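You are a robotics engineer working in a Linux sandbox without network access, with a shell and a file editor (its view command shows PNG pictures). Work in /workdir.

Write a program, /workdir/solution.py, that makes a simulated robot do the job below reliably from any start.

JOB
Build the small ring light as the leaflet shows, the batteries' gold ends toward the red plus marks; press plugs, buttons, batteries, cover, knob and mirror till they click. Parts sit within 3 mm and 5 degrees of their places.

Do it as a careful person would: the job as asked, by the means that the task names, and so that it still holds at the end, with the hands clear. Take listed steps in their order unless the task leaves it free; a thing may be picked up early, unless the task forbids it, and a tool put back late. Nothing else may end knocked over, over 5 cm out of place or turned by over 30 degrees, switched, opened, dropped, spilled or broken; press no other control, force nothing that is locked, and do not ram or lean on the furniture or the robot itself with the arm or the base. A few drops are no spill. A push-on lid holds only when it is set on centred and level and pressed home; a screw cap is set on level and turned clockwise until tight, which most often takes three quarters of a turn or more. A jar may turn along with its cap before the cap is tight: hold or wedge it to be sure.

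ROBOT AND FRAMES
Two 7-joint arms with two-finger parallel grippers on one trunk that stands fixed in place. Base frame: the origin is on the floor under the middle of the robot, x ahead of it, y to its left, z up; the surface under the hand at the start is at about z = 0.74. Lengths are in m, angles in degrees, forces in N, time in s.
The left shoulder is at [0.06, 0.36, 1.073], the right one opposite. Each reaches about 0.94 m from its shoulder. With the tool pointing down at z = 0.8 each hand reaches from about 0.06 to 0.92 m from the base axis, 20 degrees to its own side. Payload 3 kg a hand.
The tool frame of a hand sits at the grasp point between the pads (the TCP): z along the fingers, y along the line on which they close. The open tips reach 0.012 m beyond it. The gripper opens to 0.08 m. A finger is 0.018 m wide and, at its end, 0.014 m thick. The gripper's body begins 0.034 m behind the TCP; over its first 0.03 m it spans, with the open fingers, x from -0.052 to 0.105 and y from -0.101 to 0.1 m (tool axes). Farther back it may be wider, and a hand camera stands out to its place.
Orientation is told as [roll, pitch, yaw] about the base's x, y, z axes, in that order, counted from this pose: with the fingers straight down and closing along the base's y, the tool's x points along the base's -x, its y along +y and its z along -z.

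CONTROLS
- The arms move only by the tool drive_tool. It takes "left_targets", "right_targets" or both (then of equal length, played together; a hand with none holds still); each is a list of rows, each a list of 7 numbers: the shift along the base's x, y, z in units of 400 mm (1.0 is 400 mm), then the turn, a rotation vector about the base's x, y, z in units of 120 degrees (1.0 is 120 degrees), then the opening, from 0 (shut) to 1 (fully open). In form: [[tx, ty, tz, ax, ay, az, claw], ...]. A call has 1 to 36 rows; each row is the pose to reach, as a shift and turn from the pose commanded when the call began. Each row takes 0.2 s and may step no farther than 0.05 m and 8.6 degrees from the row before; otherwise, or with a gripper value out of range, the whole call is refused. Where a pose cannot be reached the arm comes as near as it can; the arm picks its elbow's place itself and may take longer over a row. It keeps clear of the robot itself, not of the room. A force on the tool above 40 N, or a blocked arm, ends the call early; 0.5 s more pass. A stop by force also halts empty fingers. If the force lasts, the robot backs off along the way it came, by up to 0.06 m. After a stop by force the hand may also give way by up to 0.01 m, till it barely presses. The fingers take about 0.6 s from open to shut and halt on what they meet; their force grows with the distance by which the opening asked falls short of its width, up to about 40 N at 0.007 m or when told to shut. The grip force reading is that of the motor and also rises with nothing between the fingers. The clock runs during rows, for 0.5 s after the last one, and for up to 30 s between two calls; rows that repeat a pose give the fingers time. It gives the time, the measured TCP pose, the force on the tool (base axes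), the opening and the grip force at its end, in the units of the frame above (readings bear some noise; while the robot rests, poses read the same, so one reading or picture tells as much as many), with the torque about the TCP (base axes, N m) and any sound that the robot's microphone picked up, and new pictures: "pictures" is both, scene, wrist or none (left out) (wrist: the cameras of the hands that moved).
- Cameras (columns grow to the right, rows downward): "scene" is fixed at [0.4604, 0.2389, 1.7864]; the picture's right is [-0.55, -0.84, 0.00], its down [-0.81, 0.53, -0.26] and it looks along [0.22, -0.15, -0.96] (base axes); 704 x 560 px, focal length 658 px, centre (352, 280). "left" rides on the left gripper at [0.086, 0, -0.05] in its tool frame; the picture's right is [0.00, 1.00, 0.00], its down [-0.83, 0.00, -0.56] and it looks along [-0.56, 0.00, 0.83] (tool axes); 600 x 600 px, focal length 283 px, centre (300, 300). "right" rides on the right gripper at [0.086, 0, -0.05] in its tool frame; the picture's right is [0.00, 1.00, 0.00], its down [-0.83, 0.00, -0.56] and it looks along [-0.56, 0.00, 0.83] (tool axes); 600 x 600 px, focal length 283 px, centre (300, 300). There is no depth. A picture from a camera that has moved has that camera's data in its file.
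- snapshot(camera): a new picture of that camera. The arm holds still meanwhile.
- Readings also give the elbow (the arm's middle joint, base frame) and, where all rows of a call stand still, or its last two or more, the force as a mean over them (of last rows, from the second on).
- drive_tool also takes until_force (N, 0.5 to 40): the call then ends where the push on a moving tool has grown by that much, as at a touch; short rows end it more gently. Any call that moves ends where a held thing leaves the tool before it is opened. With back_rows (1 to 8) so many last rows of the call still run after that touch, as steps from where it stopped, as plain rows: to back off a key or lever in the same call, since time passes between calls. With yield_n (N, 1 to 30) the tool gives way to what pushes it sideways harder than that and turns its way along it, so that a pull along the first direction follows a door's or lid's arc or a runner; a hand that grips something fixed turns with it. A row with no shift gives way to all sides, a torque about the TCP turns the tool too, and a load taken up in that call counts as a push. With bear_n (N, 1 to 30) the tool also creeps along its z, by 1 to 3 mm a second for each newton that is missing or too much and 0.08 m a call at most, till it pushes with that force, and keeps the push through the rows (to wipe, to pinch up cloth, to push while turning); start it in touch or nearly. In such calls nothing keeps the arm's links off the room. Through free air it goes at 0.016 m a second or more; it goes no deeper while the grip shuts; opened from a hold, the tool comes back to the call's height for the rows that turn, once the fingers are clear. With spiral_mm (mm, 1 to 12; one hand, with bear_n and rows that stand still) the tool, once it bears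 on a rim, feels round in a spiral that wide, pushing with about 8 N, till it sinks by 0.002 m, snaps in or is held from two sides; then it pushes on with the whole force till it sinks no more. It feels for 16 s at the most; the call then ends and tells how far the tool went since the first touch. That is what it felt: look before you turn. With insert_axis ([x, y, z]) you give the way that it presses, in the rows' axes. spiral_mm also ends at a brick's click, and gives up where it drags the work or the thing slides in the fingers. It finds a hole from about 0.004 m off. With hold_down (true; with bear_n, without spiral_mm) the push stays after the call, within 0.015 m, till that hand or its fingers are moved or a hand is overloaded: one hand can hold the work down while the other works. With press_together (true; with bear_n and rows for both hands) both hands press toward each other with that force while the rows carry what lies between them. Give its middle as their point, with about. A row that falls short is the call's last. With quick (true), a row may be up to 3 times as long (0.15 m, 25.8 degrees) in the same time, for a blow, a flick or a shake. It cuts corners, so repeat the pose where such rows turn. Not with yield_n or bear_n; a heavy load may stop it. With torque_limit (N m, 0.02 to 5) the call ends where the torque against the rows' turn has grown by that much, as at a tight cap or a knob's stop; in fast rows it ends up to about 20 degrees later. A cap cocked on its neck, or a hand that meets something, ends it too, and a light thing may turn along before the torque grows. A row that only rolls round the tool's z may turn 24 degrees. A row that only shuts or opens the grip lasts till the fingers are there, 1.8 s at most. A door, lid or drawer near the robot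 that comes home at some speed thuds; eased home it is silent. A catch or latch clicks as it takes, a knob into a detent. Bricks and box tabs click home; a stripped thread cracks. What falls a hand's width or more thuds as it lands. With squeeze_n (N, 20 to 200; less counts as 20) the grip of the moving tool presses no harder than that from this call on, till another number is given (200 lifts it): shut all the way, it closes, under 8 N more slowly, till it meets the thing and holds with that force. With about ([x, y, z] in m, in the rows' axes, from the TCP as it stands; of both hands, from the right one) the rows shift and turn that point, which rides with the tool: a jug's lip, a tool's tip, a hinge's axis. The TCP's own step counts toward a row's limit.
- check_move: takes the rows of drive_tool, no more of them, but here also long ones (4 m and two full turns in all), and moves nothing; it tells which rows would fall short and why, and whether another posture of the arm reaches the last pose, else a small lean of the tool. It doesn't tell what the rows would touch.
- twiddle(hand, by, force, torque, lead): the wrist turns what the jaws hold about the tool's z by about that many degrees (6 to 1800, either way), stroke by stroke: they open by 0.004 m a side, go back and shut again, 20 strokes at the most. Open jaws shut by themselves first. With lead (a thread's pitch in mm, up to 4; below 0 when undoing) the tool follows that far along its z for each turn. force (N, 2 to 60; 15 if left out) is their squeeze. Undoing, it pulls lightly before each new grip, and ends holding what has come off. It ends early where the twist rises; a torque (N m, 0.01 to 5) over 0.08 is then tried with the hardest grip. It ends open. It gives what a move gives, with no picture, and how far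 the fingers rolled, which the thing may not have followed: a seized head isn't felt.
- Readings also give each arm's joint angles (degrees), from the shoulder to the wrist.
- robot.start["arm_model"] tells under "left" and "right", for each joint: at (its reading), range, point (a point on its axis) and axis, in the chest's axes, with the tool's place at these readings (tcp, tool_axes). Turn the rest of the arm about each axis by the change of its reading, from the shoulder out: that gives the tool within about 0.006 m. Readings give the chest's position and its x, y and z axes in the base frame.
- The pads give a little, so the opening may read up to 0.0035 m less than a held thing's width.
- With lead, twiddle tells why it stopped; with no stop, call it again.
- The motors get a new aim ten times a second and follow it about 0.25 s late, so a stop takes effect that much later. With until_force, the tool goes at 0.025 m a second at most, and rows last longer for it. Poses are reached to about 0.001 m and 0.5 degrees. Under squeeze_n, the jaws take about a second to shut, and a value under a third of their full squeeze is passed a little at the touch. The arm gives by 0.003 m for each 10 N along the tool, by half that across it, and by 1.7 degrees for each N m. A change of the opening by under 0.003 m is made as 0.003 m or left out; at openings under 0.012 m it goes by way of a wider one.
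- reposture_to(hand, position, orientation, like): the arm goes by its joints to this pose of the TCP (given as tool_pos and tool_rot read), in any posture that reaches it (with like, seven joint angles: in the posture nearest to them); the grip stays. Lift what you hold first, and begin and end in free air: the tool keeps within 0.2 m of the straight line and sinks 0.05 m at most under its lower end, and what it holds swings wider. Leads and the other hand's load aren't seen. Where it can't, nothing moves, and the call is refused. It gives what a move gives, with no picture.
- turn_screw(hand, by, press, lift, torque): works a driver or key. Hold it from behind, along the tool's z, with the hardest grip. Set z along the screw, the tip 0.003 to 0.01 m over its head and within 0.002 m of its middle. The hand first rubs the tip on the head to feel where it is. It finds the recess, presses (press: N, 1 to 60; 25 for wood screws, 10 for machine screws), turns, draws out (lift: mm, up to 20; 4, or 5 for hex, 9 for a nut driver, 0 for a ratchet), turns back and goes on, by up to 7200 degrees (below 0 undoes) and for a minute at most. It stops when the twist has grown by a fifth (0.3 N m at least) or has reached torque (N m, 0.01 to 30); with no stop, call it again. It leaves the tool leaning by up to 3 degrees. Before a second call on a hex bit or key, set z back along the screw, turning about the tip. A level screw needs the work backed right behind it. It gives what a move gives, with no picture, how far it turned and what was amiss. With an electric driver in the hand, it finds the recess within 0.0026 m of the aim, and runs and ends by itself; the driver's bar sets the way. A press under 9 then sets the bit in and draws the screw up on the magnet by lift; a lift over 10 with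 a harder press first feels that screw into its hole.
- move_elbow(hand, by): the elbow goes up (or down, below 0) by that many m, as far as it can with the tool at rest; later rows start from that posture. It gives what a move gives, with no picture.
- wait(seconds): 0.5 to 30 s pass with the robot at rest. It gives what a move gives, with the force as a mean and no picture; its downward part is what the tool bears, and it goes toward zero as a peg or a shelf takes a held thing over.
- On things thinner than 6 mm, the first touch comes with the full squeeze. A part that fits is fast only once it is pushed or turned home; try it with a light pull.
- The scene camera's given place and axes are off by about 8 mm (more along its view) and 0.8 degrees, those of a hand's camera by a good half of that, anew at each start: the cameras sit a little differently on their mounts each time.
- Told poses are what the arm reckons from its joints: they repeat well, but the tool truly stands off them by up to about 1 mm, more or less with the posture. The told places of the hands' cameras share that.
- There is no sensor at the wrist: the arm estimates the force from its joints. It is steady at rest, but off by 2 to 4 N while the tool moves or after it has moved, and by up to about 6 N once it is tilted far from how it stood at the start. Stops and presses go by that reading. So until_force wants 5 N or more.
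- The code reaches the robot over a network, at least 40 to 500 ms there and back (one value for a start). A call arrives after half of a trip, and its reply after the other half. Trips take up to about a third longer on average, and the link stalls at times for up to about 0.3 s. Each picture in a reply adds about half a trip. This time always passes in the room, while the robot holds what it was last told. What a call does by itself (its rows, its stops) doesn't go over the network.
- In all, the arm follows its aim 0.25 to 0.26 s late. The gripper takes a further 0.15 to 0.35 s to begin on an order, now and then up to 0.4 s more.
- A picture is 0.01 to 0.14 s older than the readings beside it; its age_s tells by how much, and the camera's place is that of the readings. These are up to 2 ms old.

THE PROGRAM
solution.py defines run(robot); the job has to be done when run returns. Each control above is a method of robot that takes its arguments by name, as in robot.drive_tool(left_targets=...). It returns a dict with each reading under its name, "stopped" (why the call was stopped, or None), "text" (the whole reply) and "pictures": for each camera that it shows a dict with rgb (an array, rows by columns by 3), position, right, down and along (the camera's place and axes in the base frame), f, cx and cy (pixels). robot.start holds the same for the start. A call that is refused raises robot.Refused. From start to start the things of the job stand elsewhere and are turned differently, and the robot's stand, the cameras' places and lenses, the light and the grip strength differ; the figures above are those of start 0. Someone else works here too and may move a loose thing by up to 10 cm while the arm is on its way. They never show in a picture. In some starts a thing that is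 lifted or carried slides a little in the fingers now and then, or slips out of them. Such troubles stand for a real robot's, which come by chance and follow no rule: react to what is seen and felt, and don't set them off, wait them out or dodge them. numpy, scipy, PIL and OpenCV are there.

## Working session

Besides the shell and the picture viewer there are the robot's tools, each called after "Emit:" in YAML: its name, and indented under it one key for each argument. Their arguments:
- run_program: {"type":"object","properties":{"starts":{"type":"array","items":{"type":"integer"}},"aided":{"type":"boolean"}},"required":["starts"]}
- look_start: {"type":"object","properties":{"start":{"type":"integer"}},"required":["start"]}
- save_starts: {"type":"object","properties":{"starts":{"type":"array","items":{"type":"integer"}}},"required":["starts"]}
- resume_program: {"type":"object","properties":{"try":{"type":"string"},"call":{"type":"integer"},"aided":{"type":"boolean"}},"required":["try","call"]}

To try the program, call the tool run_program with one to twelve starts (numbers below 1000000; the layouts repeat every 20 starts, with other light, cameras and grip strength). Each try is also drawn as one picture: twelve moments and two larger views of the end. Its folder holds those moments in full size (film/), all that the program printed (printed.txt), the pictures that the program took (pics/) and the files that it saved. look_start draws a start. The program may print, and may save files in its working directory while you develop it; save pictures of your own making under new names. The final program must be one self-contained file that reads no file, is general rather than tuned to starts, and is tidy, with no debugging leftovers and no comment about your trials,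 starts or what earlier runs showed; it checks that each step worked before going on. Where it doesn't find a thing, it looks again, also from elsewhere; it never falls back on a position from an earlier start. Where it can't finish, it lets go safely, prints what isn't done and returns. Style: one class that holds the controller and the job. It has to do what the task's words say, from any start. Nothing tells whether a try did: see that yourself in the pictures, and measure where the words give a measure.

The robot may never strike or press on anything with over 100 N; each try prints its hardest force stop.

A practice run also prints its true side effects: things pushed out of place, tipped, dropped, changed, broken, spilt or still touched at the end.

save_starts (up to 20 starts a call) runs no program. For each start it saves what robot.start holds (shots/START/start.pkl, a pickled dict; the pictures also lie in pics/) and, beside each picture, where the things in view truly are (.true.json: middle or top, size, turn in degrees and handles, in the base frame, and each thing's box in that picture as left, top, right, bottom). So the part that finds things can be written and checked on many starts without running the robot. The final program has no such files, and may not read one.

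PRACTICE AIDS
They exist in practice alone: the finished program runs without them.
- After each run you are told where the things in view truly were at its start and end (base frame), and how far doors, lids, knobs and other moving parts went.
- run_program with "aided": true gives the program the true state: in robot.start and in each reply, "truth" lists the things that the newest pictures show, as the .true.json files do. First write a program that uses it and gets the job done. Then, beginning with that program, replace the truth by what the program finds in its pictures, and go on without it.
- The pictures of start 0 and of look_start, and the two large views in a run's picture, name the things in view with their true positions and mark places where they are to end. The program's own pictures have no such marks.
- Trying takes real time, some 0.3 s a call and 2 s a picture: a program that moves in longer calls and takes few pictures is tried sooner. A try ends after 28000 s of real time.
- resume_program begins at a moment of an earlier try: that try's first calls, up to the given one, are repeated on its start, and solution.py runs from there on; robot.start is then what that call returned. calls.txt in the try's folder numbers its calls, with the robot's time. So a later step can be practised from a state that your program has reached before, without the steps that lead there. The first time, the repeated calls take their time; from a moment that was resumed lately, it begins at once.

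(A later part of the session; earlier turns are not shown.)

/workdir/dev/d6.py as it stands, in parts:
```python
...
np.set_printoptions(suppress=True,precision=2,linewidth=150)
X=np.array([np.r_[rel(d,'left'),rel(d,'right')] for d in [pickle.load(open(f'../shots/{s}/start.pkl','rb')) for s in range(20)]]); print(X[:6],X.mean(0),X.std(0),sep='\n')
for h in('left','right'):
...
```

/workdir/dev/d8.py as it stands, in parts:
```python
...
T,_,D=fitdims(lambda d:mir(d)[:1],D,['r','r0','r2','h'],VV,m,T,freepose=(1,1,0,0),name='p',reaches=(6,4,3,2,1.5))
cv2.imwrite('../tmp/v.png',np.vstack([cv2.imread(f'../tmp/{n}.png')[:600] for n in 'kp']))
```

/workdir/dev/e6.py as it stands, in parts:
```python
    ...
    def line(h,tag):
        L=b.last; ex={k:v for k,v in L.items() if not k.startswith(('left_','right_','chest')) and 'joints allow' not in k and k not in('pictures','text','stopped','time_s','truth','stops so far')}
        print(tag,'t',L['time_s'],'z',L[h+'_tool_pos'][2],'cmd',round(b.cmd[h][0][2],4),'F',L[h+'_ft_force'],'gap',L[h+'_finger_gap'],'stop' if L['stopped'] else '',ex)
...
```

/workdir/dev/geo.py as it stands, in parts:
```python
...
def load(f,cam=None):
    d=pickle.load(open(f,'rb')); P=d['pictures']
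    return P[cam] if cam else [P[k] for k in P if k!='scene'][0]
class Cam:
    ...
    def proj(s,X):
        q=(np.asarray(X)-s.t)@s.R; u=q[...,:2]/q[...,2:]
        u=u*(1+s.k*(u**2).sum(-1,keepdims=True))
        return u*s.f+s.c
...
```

View /workdir/tmp/v.png

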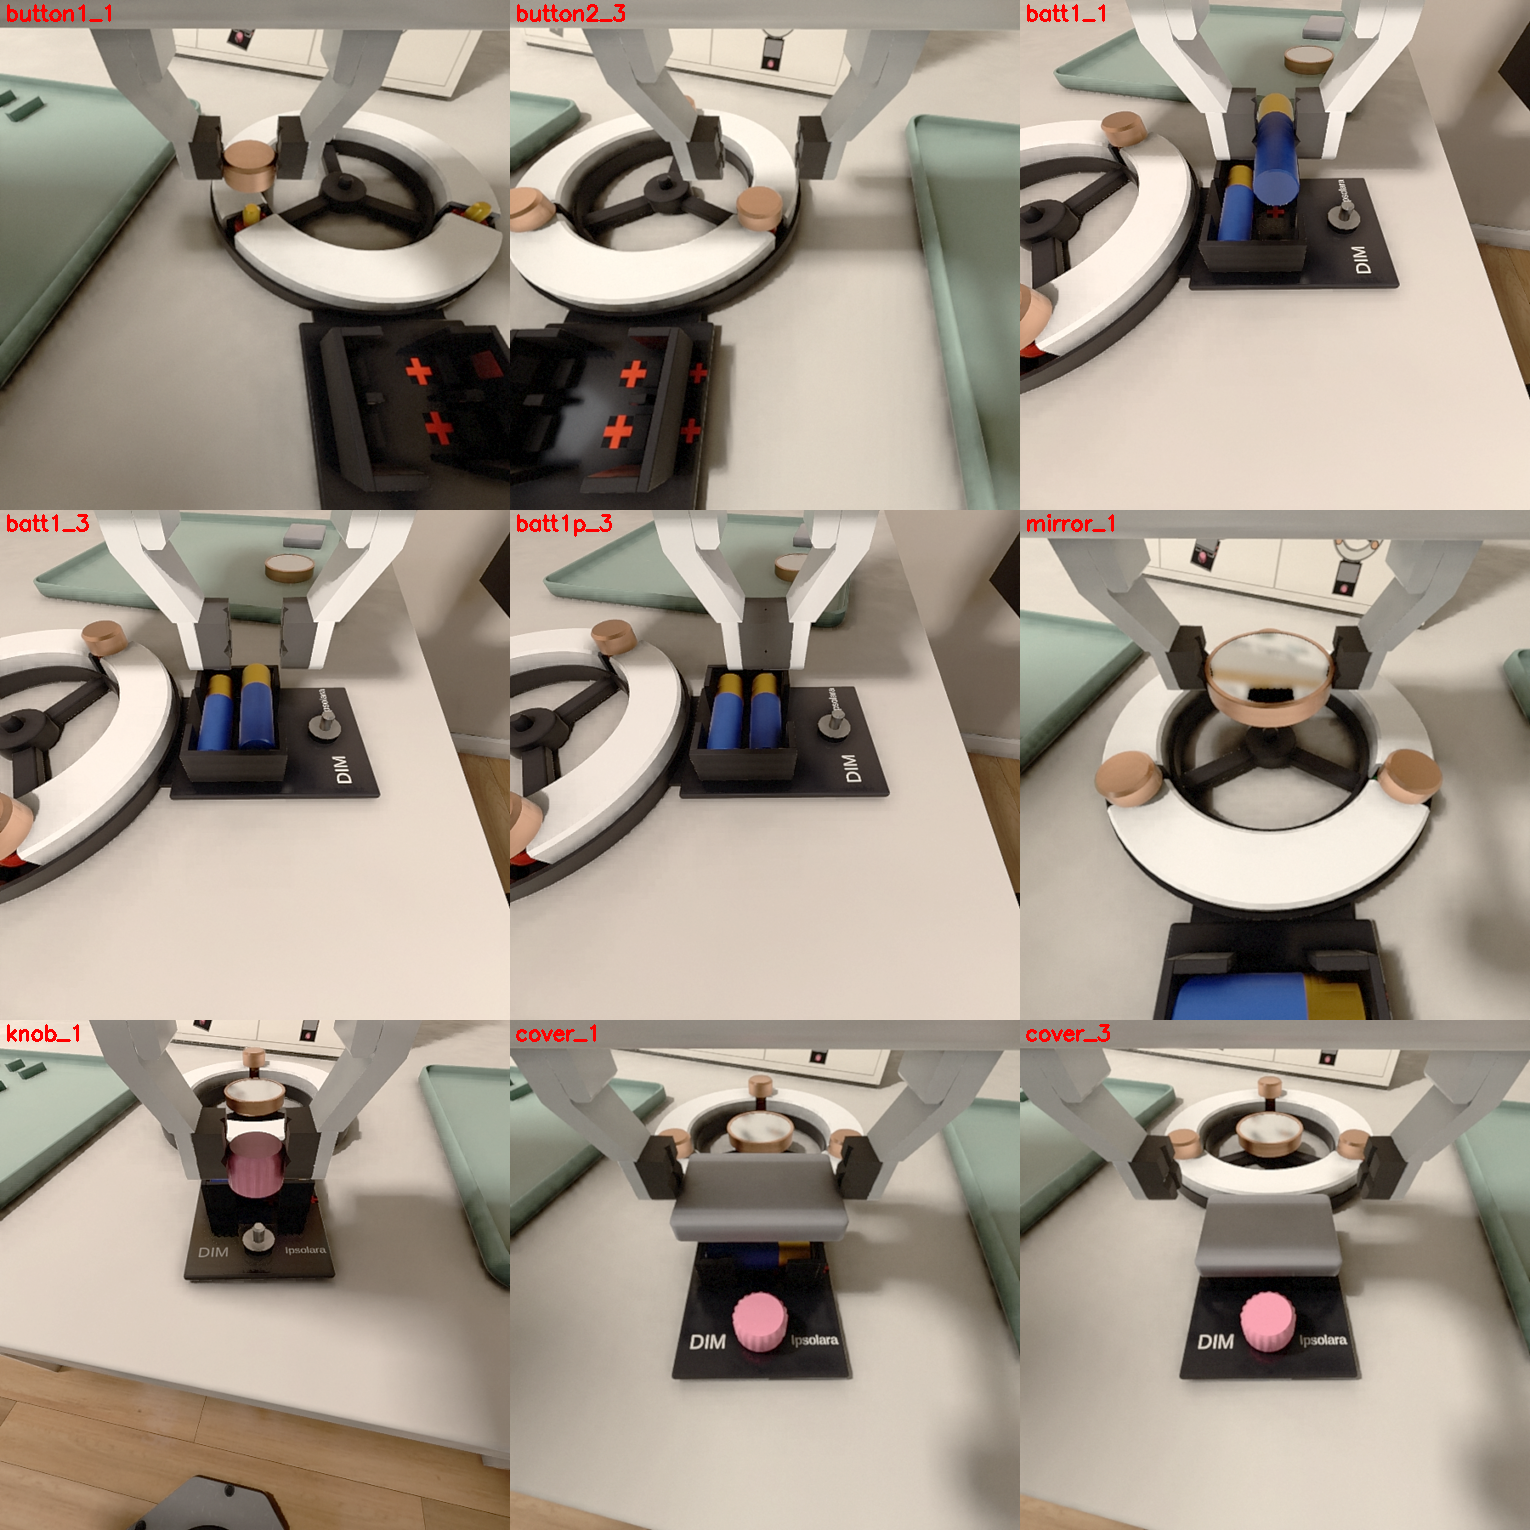

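```bash
cd /workdir; python3 - <<'E'
import pickle,cv2,numpy as np
ims=[]
for s in range(20):
    d=pickle.load(open(f'shots/{s}/start.pkl','rb'))
    for h in('left','right'):
        im=cv2.resize(d['pictures'][h]['rgb'][::-1,::-1,::-1],(240,240),interpolation=cv2.INTER_AREA); cv2.putText(im,f'{s}{h[0]}',(5,20),0,.6,(0,0,255),2); ims.append(im)
cv2.imwrite('tmp/v.png',np.vstack([np.hstack(ims[i:i+8]) for i in range(0,40,8)]))
import json
for s in range(20):
    T={}
    for c in ('scene','left','right'):
        for t in json.load(open(f'shots/{s}/pics/000_{c}.true.json')): T[(t['name'],tuple(t['centre']))]=t
    H=[t for t in T.values() if 'housing' in t['name']]
    o=lambda n:[(t['centre'][:2]) for t in T.values() if n in t['name']]
    h=H[0]; a=np.radians(h['yaw']+90); c=np.array(h['centre'][:2])+.0465*np.array([np.cos(a),np.sin(a)])
    print(s,'ring',c.round(3),h['yaw']+90,'boards',sorted(o('board'))[::2],'diff',sorted(o('diffuser'))[::2],'leaf',o('leaflet'),o('instr'), {t['name'] for t in T.values()}-{'ring light housing','curved lamp board','curved diffuser','link plug','lock button','blue battery','battery cover','dimmer knob'})
E
```

```text
Traceback (most recent call last):
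  File "<stdin>", line 12, in <module>
TypeError: string indices must be integers, not 'str'
```

View /workdir/tmp/v.png

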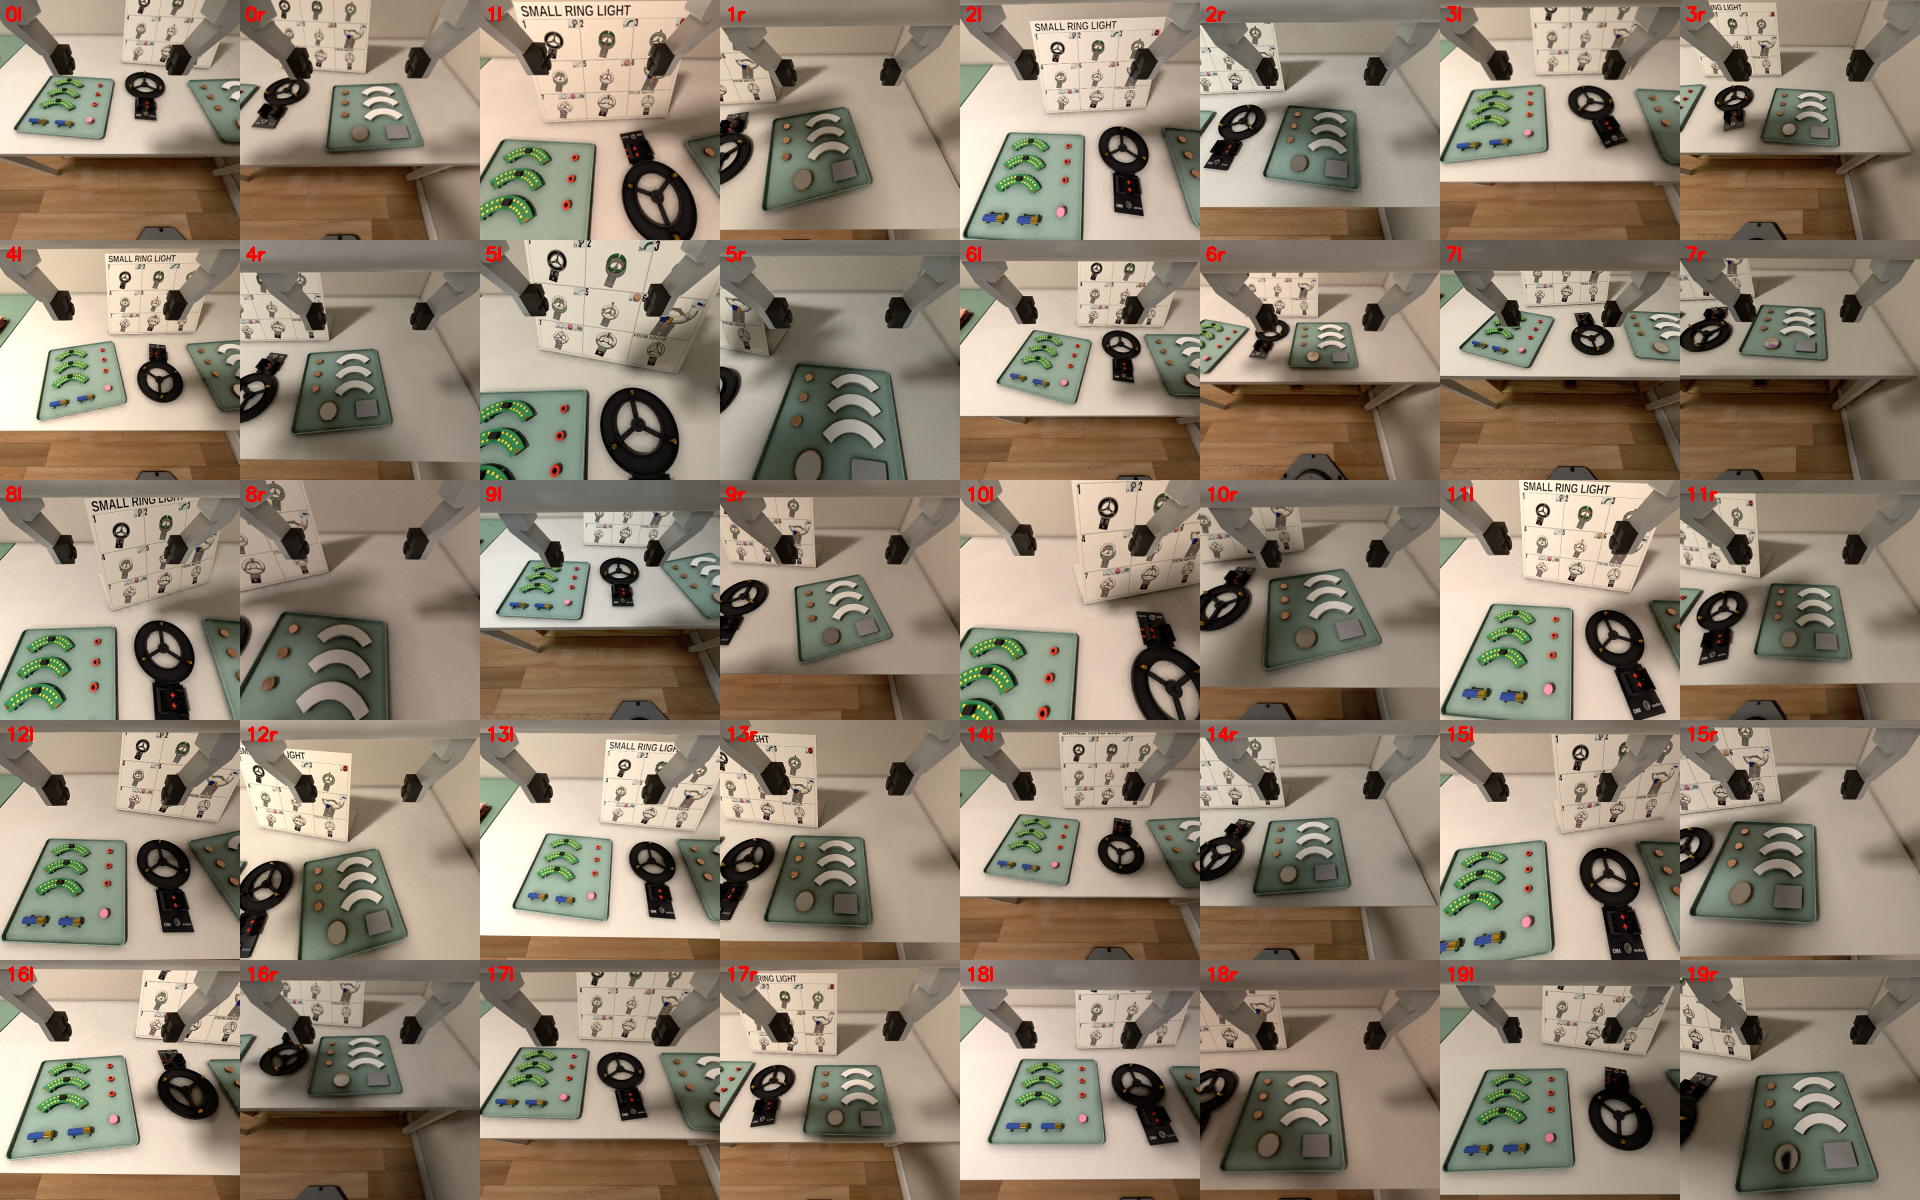

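```bash
cd /workdir; python3 - <<'E'
import json,numpy as np
d=json.load(open('shots/0/pics/000_scene.true.json')); print(type(d),list(d)[:5])
L=np.array([.06,.36]);R=np.array([.06,-.36])
for s in range(20):
    T={}
    for c in ('scene','left','right'):
        d=json.load(open(f'shots/{s}/pics/000_{c}.true.json'))
        for t in (d if isinstance(d,list) else d['things']): T[(t['name'],tuple(t['centre']))]=t
    H=[t for t in T.values() if 'housing' in t['name']]
    o=lambda *ns:np.array([(t['centre'][:2]) for t in T.values() if any(n in t['name'] for n in ns)]).reshape(-1,2)
    h=H[0]; a=np.radians(h['yaw']+90); u=np.array([np.cos(a),np.sin(a)]); c=np.array(h['centre'][:2])+.0465*u
    P=lambda r,b:c+r*np.array([np.cos(a+np.radians(b)),np.sin(a+np.radians(b))])
    ring=np.array([P(.066,b) for b in range(0,360,60)]); 
    mx=lambda p,S:round(float(np.linalg.norm(p-S,axis=1).max()),3) if len(p) else None
    print(s,'ring',c.round(3),round(h['yaw']+90),'| L: ring',mx(ring,L),'knob',mx(P(-.156,0)[None],L),'tray',mx(o('board','plug'),L),'othertray',mx(o('diffuser','button'),L),'| R: ring',mx(ring,R),'cover',mx(P(-.112,0)[None],R),'tray',mx(o('diffuser','button'),R),'other',mx(o('board','plug'),R),o('leaf').round(3).tolist(),o('tray').round(3).tolist())
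E
```

```text
<class 'dict'> ['time_s', 'things']
0 ring [0.784 0.162] -6 | L: ring 0.816 knob 0.597 tray 0.735 othertray 0.909 | R: ring 0.956 cover 0.813 tray 0.761 other 1.107 [] []
1 ring [0.562 0.059] 191 | L: ring 0.649 knob 0.709 tray 0.599 othertray 0.877 | R: ring 0.713 cover 0.754 tray 0.654 other 0.959 [] []
2 ring [0.714 0.063] -6 | L: ring 0.781 knob 0.573 tray 0.668 othertray 0.921 | R: ring 0.841 cover 0.696 tray 0.715 other 0.991 [] []
3 ring [0.755 0.017] 17 | L: ring 0.839 knob 0.671 tray 0.745 othertray 0.991 | R: ring 0.856 cover 0.681 tray 0.722 other 1.027 [] []
4 ring [0.606 0.102] 172 | L: ring 0.667 knob 0.754 tray 0.685 othertray 0.908 | R: ring 0.78 cover 0.794 tray 0.725 other 1.043 [] []
5 ring [0.58  0.064] 5 | L: ring 0.659 knob 0.479 tray 0.566 othertray 0.892 | R: ring 0.731 cover 0.582 tray 0.584 other 0.902 [] []
6 ring [0.778 0.19 ] -8 | L: ring 0.804 knob 0.583 tray 0.75 othertray 0.865 | R: ring 0.968 cover 0.829 tray 0.823 other 1.134 [] []
7 ring [ 0.712 -0.045] 187 | L: ring 0.829 knob 0.894 tray 0.789 othertray 1.077 | R: ring 0.787 cover 0.831 tray 0.796 other 1.023 [] []
8 ring [0.594 0.04 ] -4 | L: ring 0.682 knob 0.489 tray 0.567 othertray 0.852 | R: ring 0.73 cover 0.587 tray 0.612 other 0.901 [] []
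9 ring [0.743 0.165] -1 | L: ring 0.775 knob 0.561 tray 0.711 othertray 0.925 | R: ring 0.924 cover 0.777 tray 0.752 other 1.092 [] []
10 ring [ 0.547 -0.039] 176 | L: ring 0.69 knob 0.762 tray 0.576 othertray 0.917 | R: ring 0.645 cover 0.675 tray 0.581 other 0.897 [] []
11 ring [ 0.571 -0.01 ] 11 | L: ring 0.695 knob 0.536 tray 0.594 othertray 0.913 | R: ring 0.68 cover 0.518 tray 0.602 other 0.863 [] []
12 ring [0.57 0.06] 0 | L: ring 0.65 knob 0.464 tray 0.562 othertray 0.829 | R: ring 0.722 cover 0.578 tray 0.609 other 0.905 [] []
13 ring [0.666 0.045] -3 | L: ring 0.744 knob 0.545 tray 0.669 othertray 0.903 | R: ring 0.79 cover 0.643 tray 0.696 other 0.992 [] []
14 ring [0.594 0.048] 165 | L: ring 0.682 knob 0.77 tray 0.67 othertray 0.919 | R: ring 0.738 cover 0.746 tray 0.684 other 1.002 [] []
15 ring [0.63  0.002] 1 | L: ring 0.733 knob 0.55 tray 0.645 othertray 0.91 | R: ring 0.734 cover 0.583 tray 0.66 other 0.952 [] []
16 ring [0.687 0.021] 185 | L: ring 0.772 knob 0.847 tray 0.724 othertray 0.948 | R: ring 0.793 cover 0.835 tray 0.738 other 1.015 [] []
17 ring [0.717 0.118] 8 | L: ring 0.759 knob 0.567 tray 0.722 othertray 0.902 | R: ring 0.872 cover 0.716 tray 0.739 other 1.062 [] []
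18 ring [0.637 0.183] 6 | L: ring 0.665 knob 0.464 tray 0.647 othertray 0.778 | R: ring 0.854 cover 0.707 tray 0.699 other 1.061 [] []
19 ring [0.553 0.111] 167 | L: ring 0.616 knob 0.704 tray 0.616 othertray 0.893 | R: ring 0.748 cover 0.749 tray 0.646 other 0.997 [] []
```

```bash
cd /workdir/dev; cat > o3.py <<'E'
from geo import *
ims=[]
for s in (0,3,6,7,9,16):
    d=pickle.load(open(f'../shots/{s}/start.pkl','rb'))
    res=.002; xs=1.15-np.arange(400)*res; ys=.75-np.arange(700)*res
    X,Y=np.meshgrid(xs,ys,indexing='ij'); P=np.stack([X,Y,0*X+.744],-1)
    out=np.zeros((400,700,3),np.uint8); best=np.full(X.shape,9.)
    for h in('left','right'):
        c=Cam(d['pictures'][h]); uv=c.proj(P).astype(np.float32); im=cv2.remap(c.rgb,uv[...,0],uv[...,1],1)
        dist=np.abs(Y-c.t[1])+9*((uv<0)|(uv>599)).any(-1); k=dist<best; out[k]=im[k]; best[k]=dist[k]
    out=out[...,::-1].copy()
    for x in np.arange(.4,1.15,.1): cv2.line(out,(0,int((1.15-x)/res)),(15,int((1.15-x)/res)),(0,0,255)); cv2.putText(out,f'{x:.1f}',(16,int((1.15-x)/res)),0,.4,(0,0,255))
    for y in(.36,-.36): cv2.circle(out,(int((.75-y)/res),int((1.15-.06)/res)),int(.785/res),(255,0,0))
    cv2.putText(out,str(s),(600,30),0,1,(0,0,255),2); ims.append(out)
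cv2.imwrite('../tmp/v.png',np.vstack([np.hstack(ims[i:i+2]) for i in(0,2,4)]))
E
python3 o3.py
```

```text
(no output)
```

View /workdir/tmp/v.png

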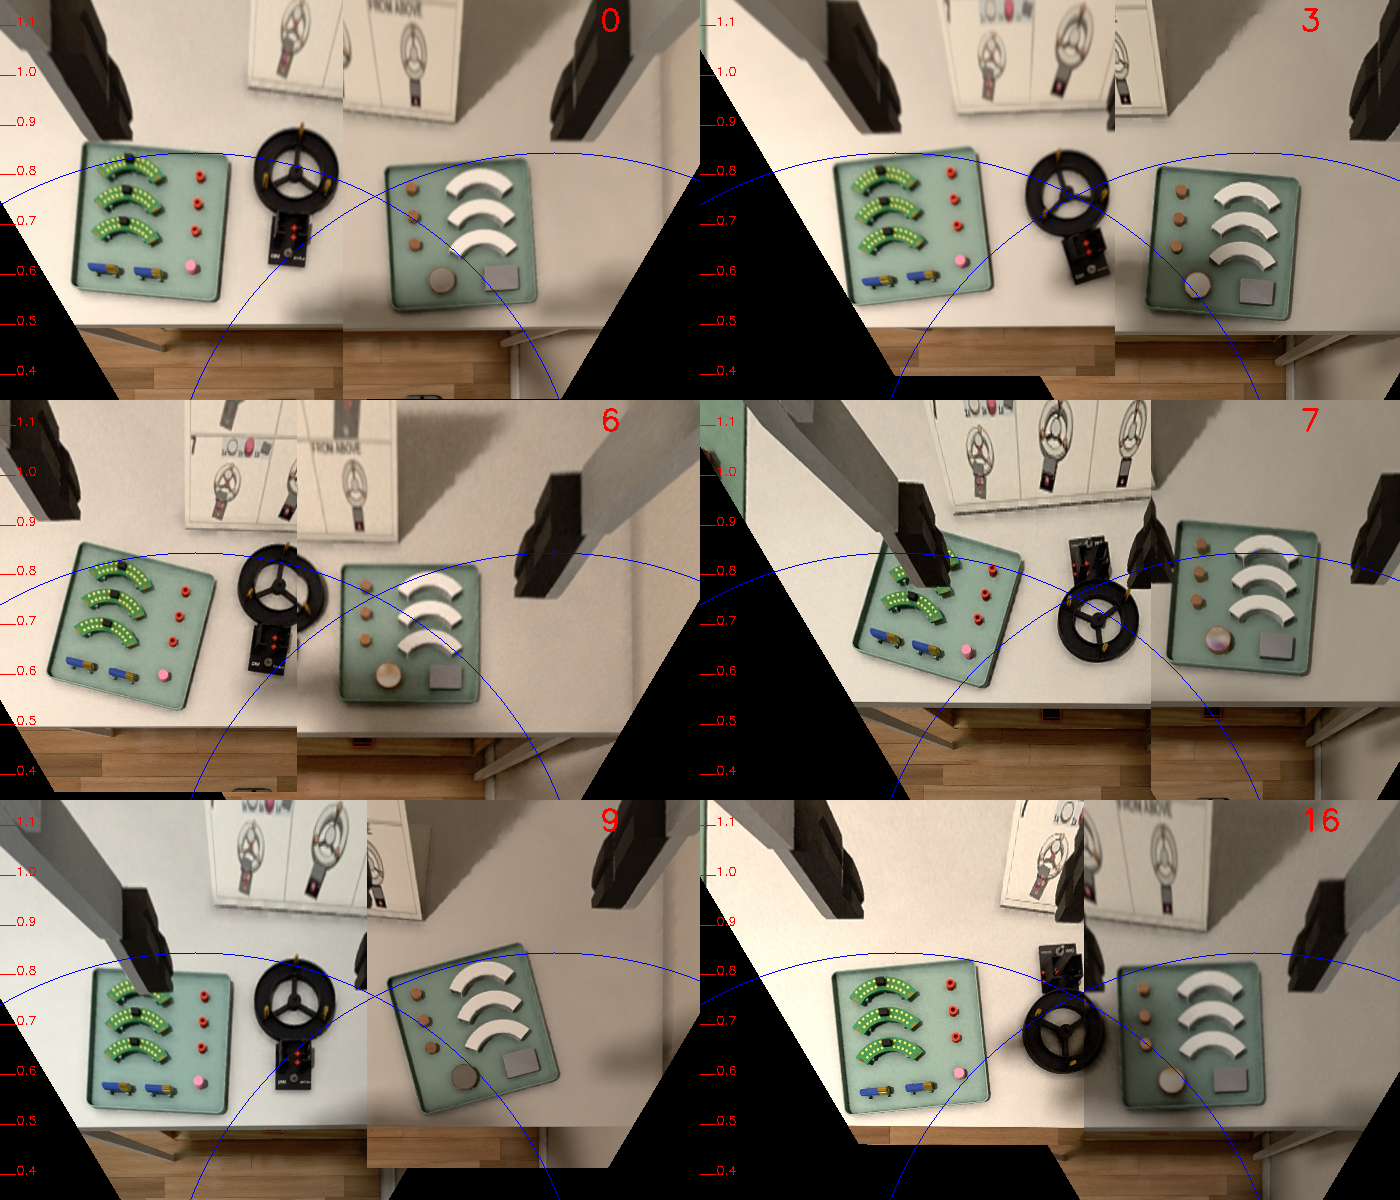

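```bash
cd /workdir/dev; cat > c1.py <<'E'
from geo import *
import json,glob
def feat(c): c=np.array(c,float)+4; return np.log([c[0]/c[1],c[2]/c[1],c.mean()/200])
def samp(cam,P):
    uv=cam.proj(np.array(P)).round().astype(int); ok=((uv>5)&(uv<[595,500])).all(1); uv=uv[ok]
    return np.median(cam.rgb[uv[:,1],uv[:,0]],0) if len(uv)>3 else None
np.set_printoptions(precision=2,suppress=True,linewidth=200)
for run,h,names in(('004_start11','left','La0 La2 La4 Lb0 Lb2 Lc2 Ld2 Le0 Lf2 Lg0 Lg2 Lg3'),('004_start11','right','Ra0 Ra2 Re0 Rf2 Rg0 Rg2')):
    for n in names.split():
        cam=Cam(load(f'../runs/{run}/{n}.pkl'))
        g=np.random.RandomState(0).rand(300,3)
        t=samp(cam,np.r_[g*[.3,.03,0]+[.42,.075,.74],g*[.3,.03,0]+[.42,-.14,.74]]); tr=samp(cam,g*[.25,.03,0]+[.42,.19 if h=='left' else -.25,.744])
        im=cam.rgb.reshape(-1,3)
        print(n,'table',feat(t) if t is not None else None,'tray',feat(tr) if tr is not None else None,'mean',feat(im.mean(0)),'p98',np.percentile(im.mean(1),98))
for s in range(0,20):
    d=pickle.load(open(f'../shots/{s}/start.pkl','rb'))
    for h in('left','right'):
        im=d['pictures'][h]['rgb'].astype(np.float32); cam=Cam(d['pictures'][h])
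        P=np.stack(np.meshgrid(np.arange(.55,.8,.004),np.arange(-.45,.55,.004),[.742]),-1).reshape(-1,3); uv=cam.proj(P).round().astype(int); uv=uv[((uv>5)&(uv<[595,500])).all(1)]
        c=cv2.GaussianBlur(im,(0,0),1)[uv[:,1],uv[:,0]]+4; F=np.c_[np.log(c[:,0]/c[:,1]),np.log(c[:,2]/c[:,1]),np.log(c.mean(1)/200)]
        k=(F[:,2]>-1)&(abs(F[:,0])<.45)&(abs(F[:,1])<.4); F=F[k]; th=np.percentile(F[:,0],[10,90]).mean()
        a,b=np.median(F[F[:,0]>th],0),np.median(F[F[:,0]<th],0); print(s,h[0],'table',a,'tray-table',b-a,end=' | ')
    print()
E
python3 c1.py
```

```text
La0 table [ 0.1  -0.1  -0.13] tray None mean [ 0.09 -0.12 -0.45] p98 207.33333333333334
La2 table [ 0.1  -0.1  -0.09] tray [-0.08 -0.12 -0.26] mean [ 0.09 -0.12 -0.45] p98 212.33333333333334
La4 table [ 0.1  -0.1  -0.08] tray [-0.09 -0.12 -0.24] mean [ 0.09 -0.12 -0.48] p98 237.0
Lb0 table [ 0.17 -0.82 -1.32] tray None mean [ 0.1  -0.14 -0.86] p98 218.0
Lb2 table [ 0.14 -0.17 -0.76] tray None mean [ 0.11 -0.12 -0.74] p98 201.0
Lc2 table [ 0.11 -0.15 -0.63] tray [-0.06 -0.13 -0.18] mean [ 0.1  -0.11 -0.44] p98 199.33333333333334
Ld2 table [ 0.11 -0.13 -0.44] tray [-0.07 -0.13 -0.33] mean [ 0.1  -0.12 -0.67] p98 210.0
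Le0 table [ 0.11 -0.19 -0.82] tray [-0.1  -0.12 -0.25] mean [-0.   -0.13 -0.23] p98 242.66666666666666
Lf2 table [-0.1  -0.13 -0.59] tray [-0.06 -0.18 -0.8 ] mean [-0.04 -0.13 -0.48] p98 224.0
Lg0 table [-0.17 -0.31 -1.5 ] tray [-0.03 -0.19 -0.78] mean [-0.09 -0.2  -0.39] p98 239.66666666666666
Lg2 table [-0.05 -0.19 -0.93] tray [-0.09 -0.13 -0.43] mean [ 0.   -0.13 -0.5 ] p98 206.33333333333334
Lg3 table [ 0.12 -0.18 -0.94] tray [-0.09 -0.12 -0.33] mean [-0.02 -0.14 -0.55] p98 199.33333333333334
Ra0 table [ 0.08 -0.12 -0.27] tray [-0.03 -0.22 -0.99] mean [ 0.07 -0.13 -0.45] p98 212.66666666666666
Ra2 table [ 0.08 -0.11 -0.24] tray [-0.05 -0.25 -1.01] mean [ 0.07 -0.13 -0.54] p98 202.66666666666666
Re0 table [ 0.07 -0.11 -0.06] tray [-0.11 -0.13 -0.39] mean [ 0.01 -0.13 -0.44] p98 212.0
Rf2 table [ 0.01 -0.1  -0.6 ] tray [-0.1  -0.13 -0.45] mean [-0.02 -0.13 -0.59] p98 200.0
Rg0 table [ 0.06 -0.11 -0.14] tray [-0.1  -0.13 -0.45] mean [-0.01 -0.13 -0.52] p98 202.0
Rg2 table [ 0.07 -0.11 -0.1 ] tray [-0.08 -0.13 -0.49] mean [-0.01 -0.14 -0.59] p98 181.66666666666666
0 l table [ 0.08 -0.1  -0.03] tray-table [-0.18 -0.03 -0.3 ] | 0 r table [ 0.09 -0.11 -0.1 ] tray-table [-0.18 -0.03 -0.36] | 
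1 l table [ 0.14 -0.12 -0.09] tray-table [-0.19 -0.02 -0.21] | 1 r table [ 0.1  -0.13 -0.3 ] tray-table [-0.19 -0.04 -0.48] | 
2 l table [ 0.09 -0.08 -0.02] tray-table [-0.19 -0.03 -0.2 ] | 2 r table [ 0.04 -0.08 -0.25] tray-table [-0.18 -0.04 -0.48] | 
3 l table [ 0.09 -0.1  -0.08] tray-table [-0.19 -0.03 -0.22] | 3 r table [ 0.07 -0.11 -0.12] tray-table [-0.18 -0.03 -0.47] | 
4 l table [ 0.09 -0.12 -0.02] tray-table [-0.19 -0.03 -0.22] | 4 r table [ 0.06 -0.09 -0.27] tray-table [-0.19 -0.03 -0.39] | 
5 l table [ 0.06 -0.09 -0.13] tray-table [-0.2  -0.02 -0.22] | 5 r table [ 0.05 -0.11 -0.52] tray-table [-0.03  0.02  0.17] | 
6 l table [ 0.09 -0.1  -0.17] tray-table [-0.19 -0.03 -0.18] | 6 r table [ 0.1  -0.12 -0.15] tray-table [-0.18 -0.02 -0.25] | 
7 l table [ 0.06 -0.09 -0.  ] tray-table [-0.18 -0.03 -0.36] | 7 r table [ 0.07 -0.1  -0.27] tray-table [-0.19 -0.03 -0.3 ] | 
8 l table [ 0.08 -0.1  -0.06] tray-table [-0.2  -0.02 -0.25] | 8 r table [ 0.12 -0.11 -0.52] tray-table [-0.19 -0.02 -0.26] | 
9 l table [ 0.02 -0.05 -0.08] tray-table [-0.19 -0.03 -0.3 ] | 9 r table [ 0.11 -0.11 -0.29] tray-table [-0.19 -0.03 -0.31] | 
10 l table [ 0.11 -0.11  0.01] tray-table [-0.2  -0.02 -0.28] | 10 r table [ 0.08 -0.11 -0.39] tray-table [-0.19 -0.02 -0.35] | 
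11 l table [ 0.1  -0.1   0.06] tray-table [-0.19 -0.02 -0.31] | 11 r table [ 0.08 -0.12 -0.26] tray-table [-0.19 -0.02 -0.37] | 
12 l table [ 0.09 -0.11 -0.05] tray-table [-0.19 -0.03 -0.32] | 12 r table [ 0.08 -0.13 -0.05] tray-table [-0.17 -0.06 -0.71] | 
13 l table [ 0.08 -0.1   0.07] tray-table [-0.19 -0.02 -0.28] | 13 r table [ 0.1  -0.13 -0.2 ] tray-table [-0.18 -0.05 -0.59] | 
14 l table [ 0.1  -0.1  -0.14] tray-table [-0.19 -0.03 -0.31] | 14 r table [ 0.06 -0.08 -0.19] tray-table [-0.18 -0.03 -0.42] | 
15 l table [ 0.1  -0.1  -0.03] tray-table [-0.19 -0.02 -0.24] | 15 r table [ 0.08 -0.1  -0.27] tray-table [-0.18 -0.05 -0.54] | 
16 l table [ 0.09 -0.1   0.04] tray-table [-0.19 -0.02 -0.2 ] | 16 r table [ 0.07 -0.09 -0.32] tray-table [-0.18 -0.03 -0.42] | 
17 l table [ 0.09 -0.11 -0.17] tray-table [-0.19 -0.03 -0.23] | 17 r table [ 0.1  -0.12 -0.16] tray-table [-0.19 -0.03 -0.3 ] | 
18 l table [ 0.09 -0.07 -0.15] tray-table [-0.19 -0.02 -0.18] | 18 r table [ 0.14 -0.14 -0.33] tray-table [-0.19 -0.03 -0.45] | 
19 l table [ 0.08 -0.11 -0.25] tray-table [-0.2  -0.02 -0.23] | 19 r table [ 0.08 -0.11 -0.31] tray-table [-0.2  -0.03 -0.42] | 
```

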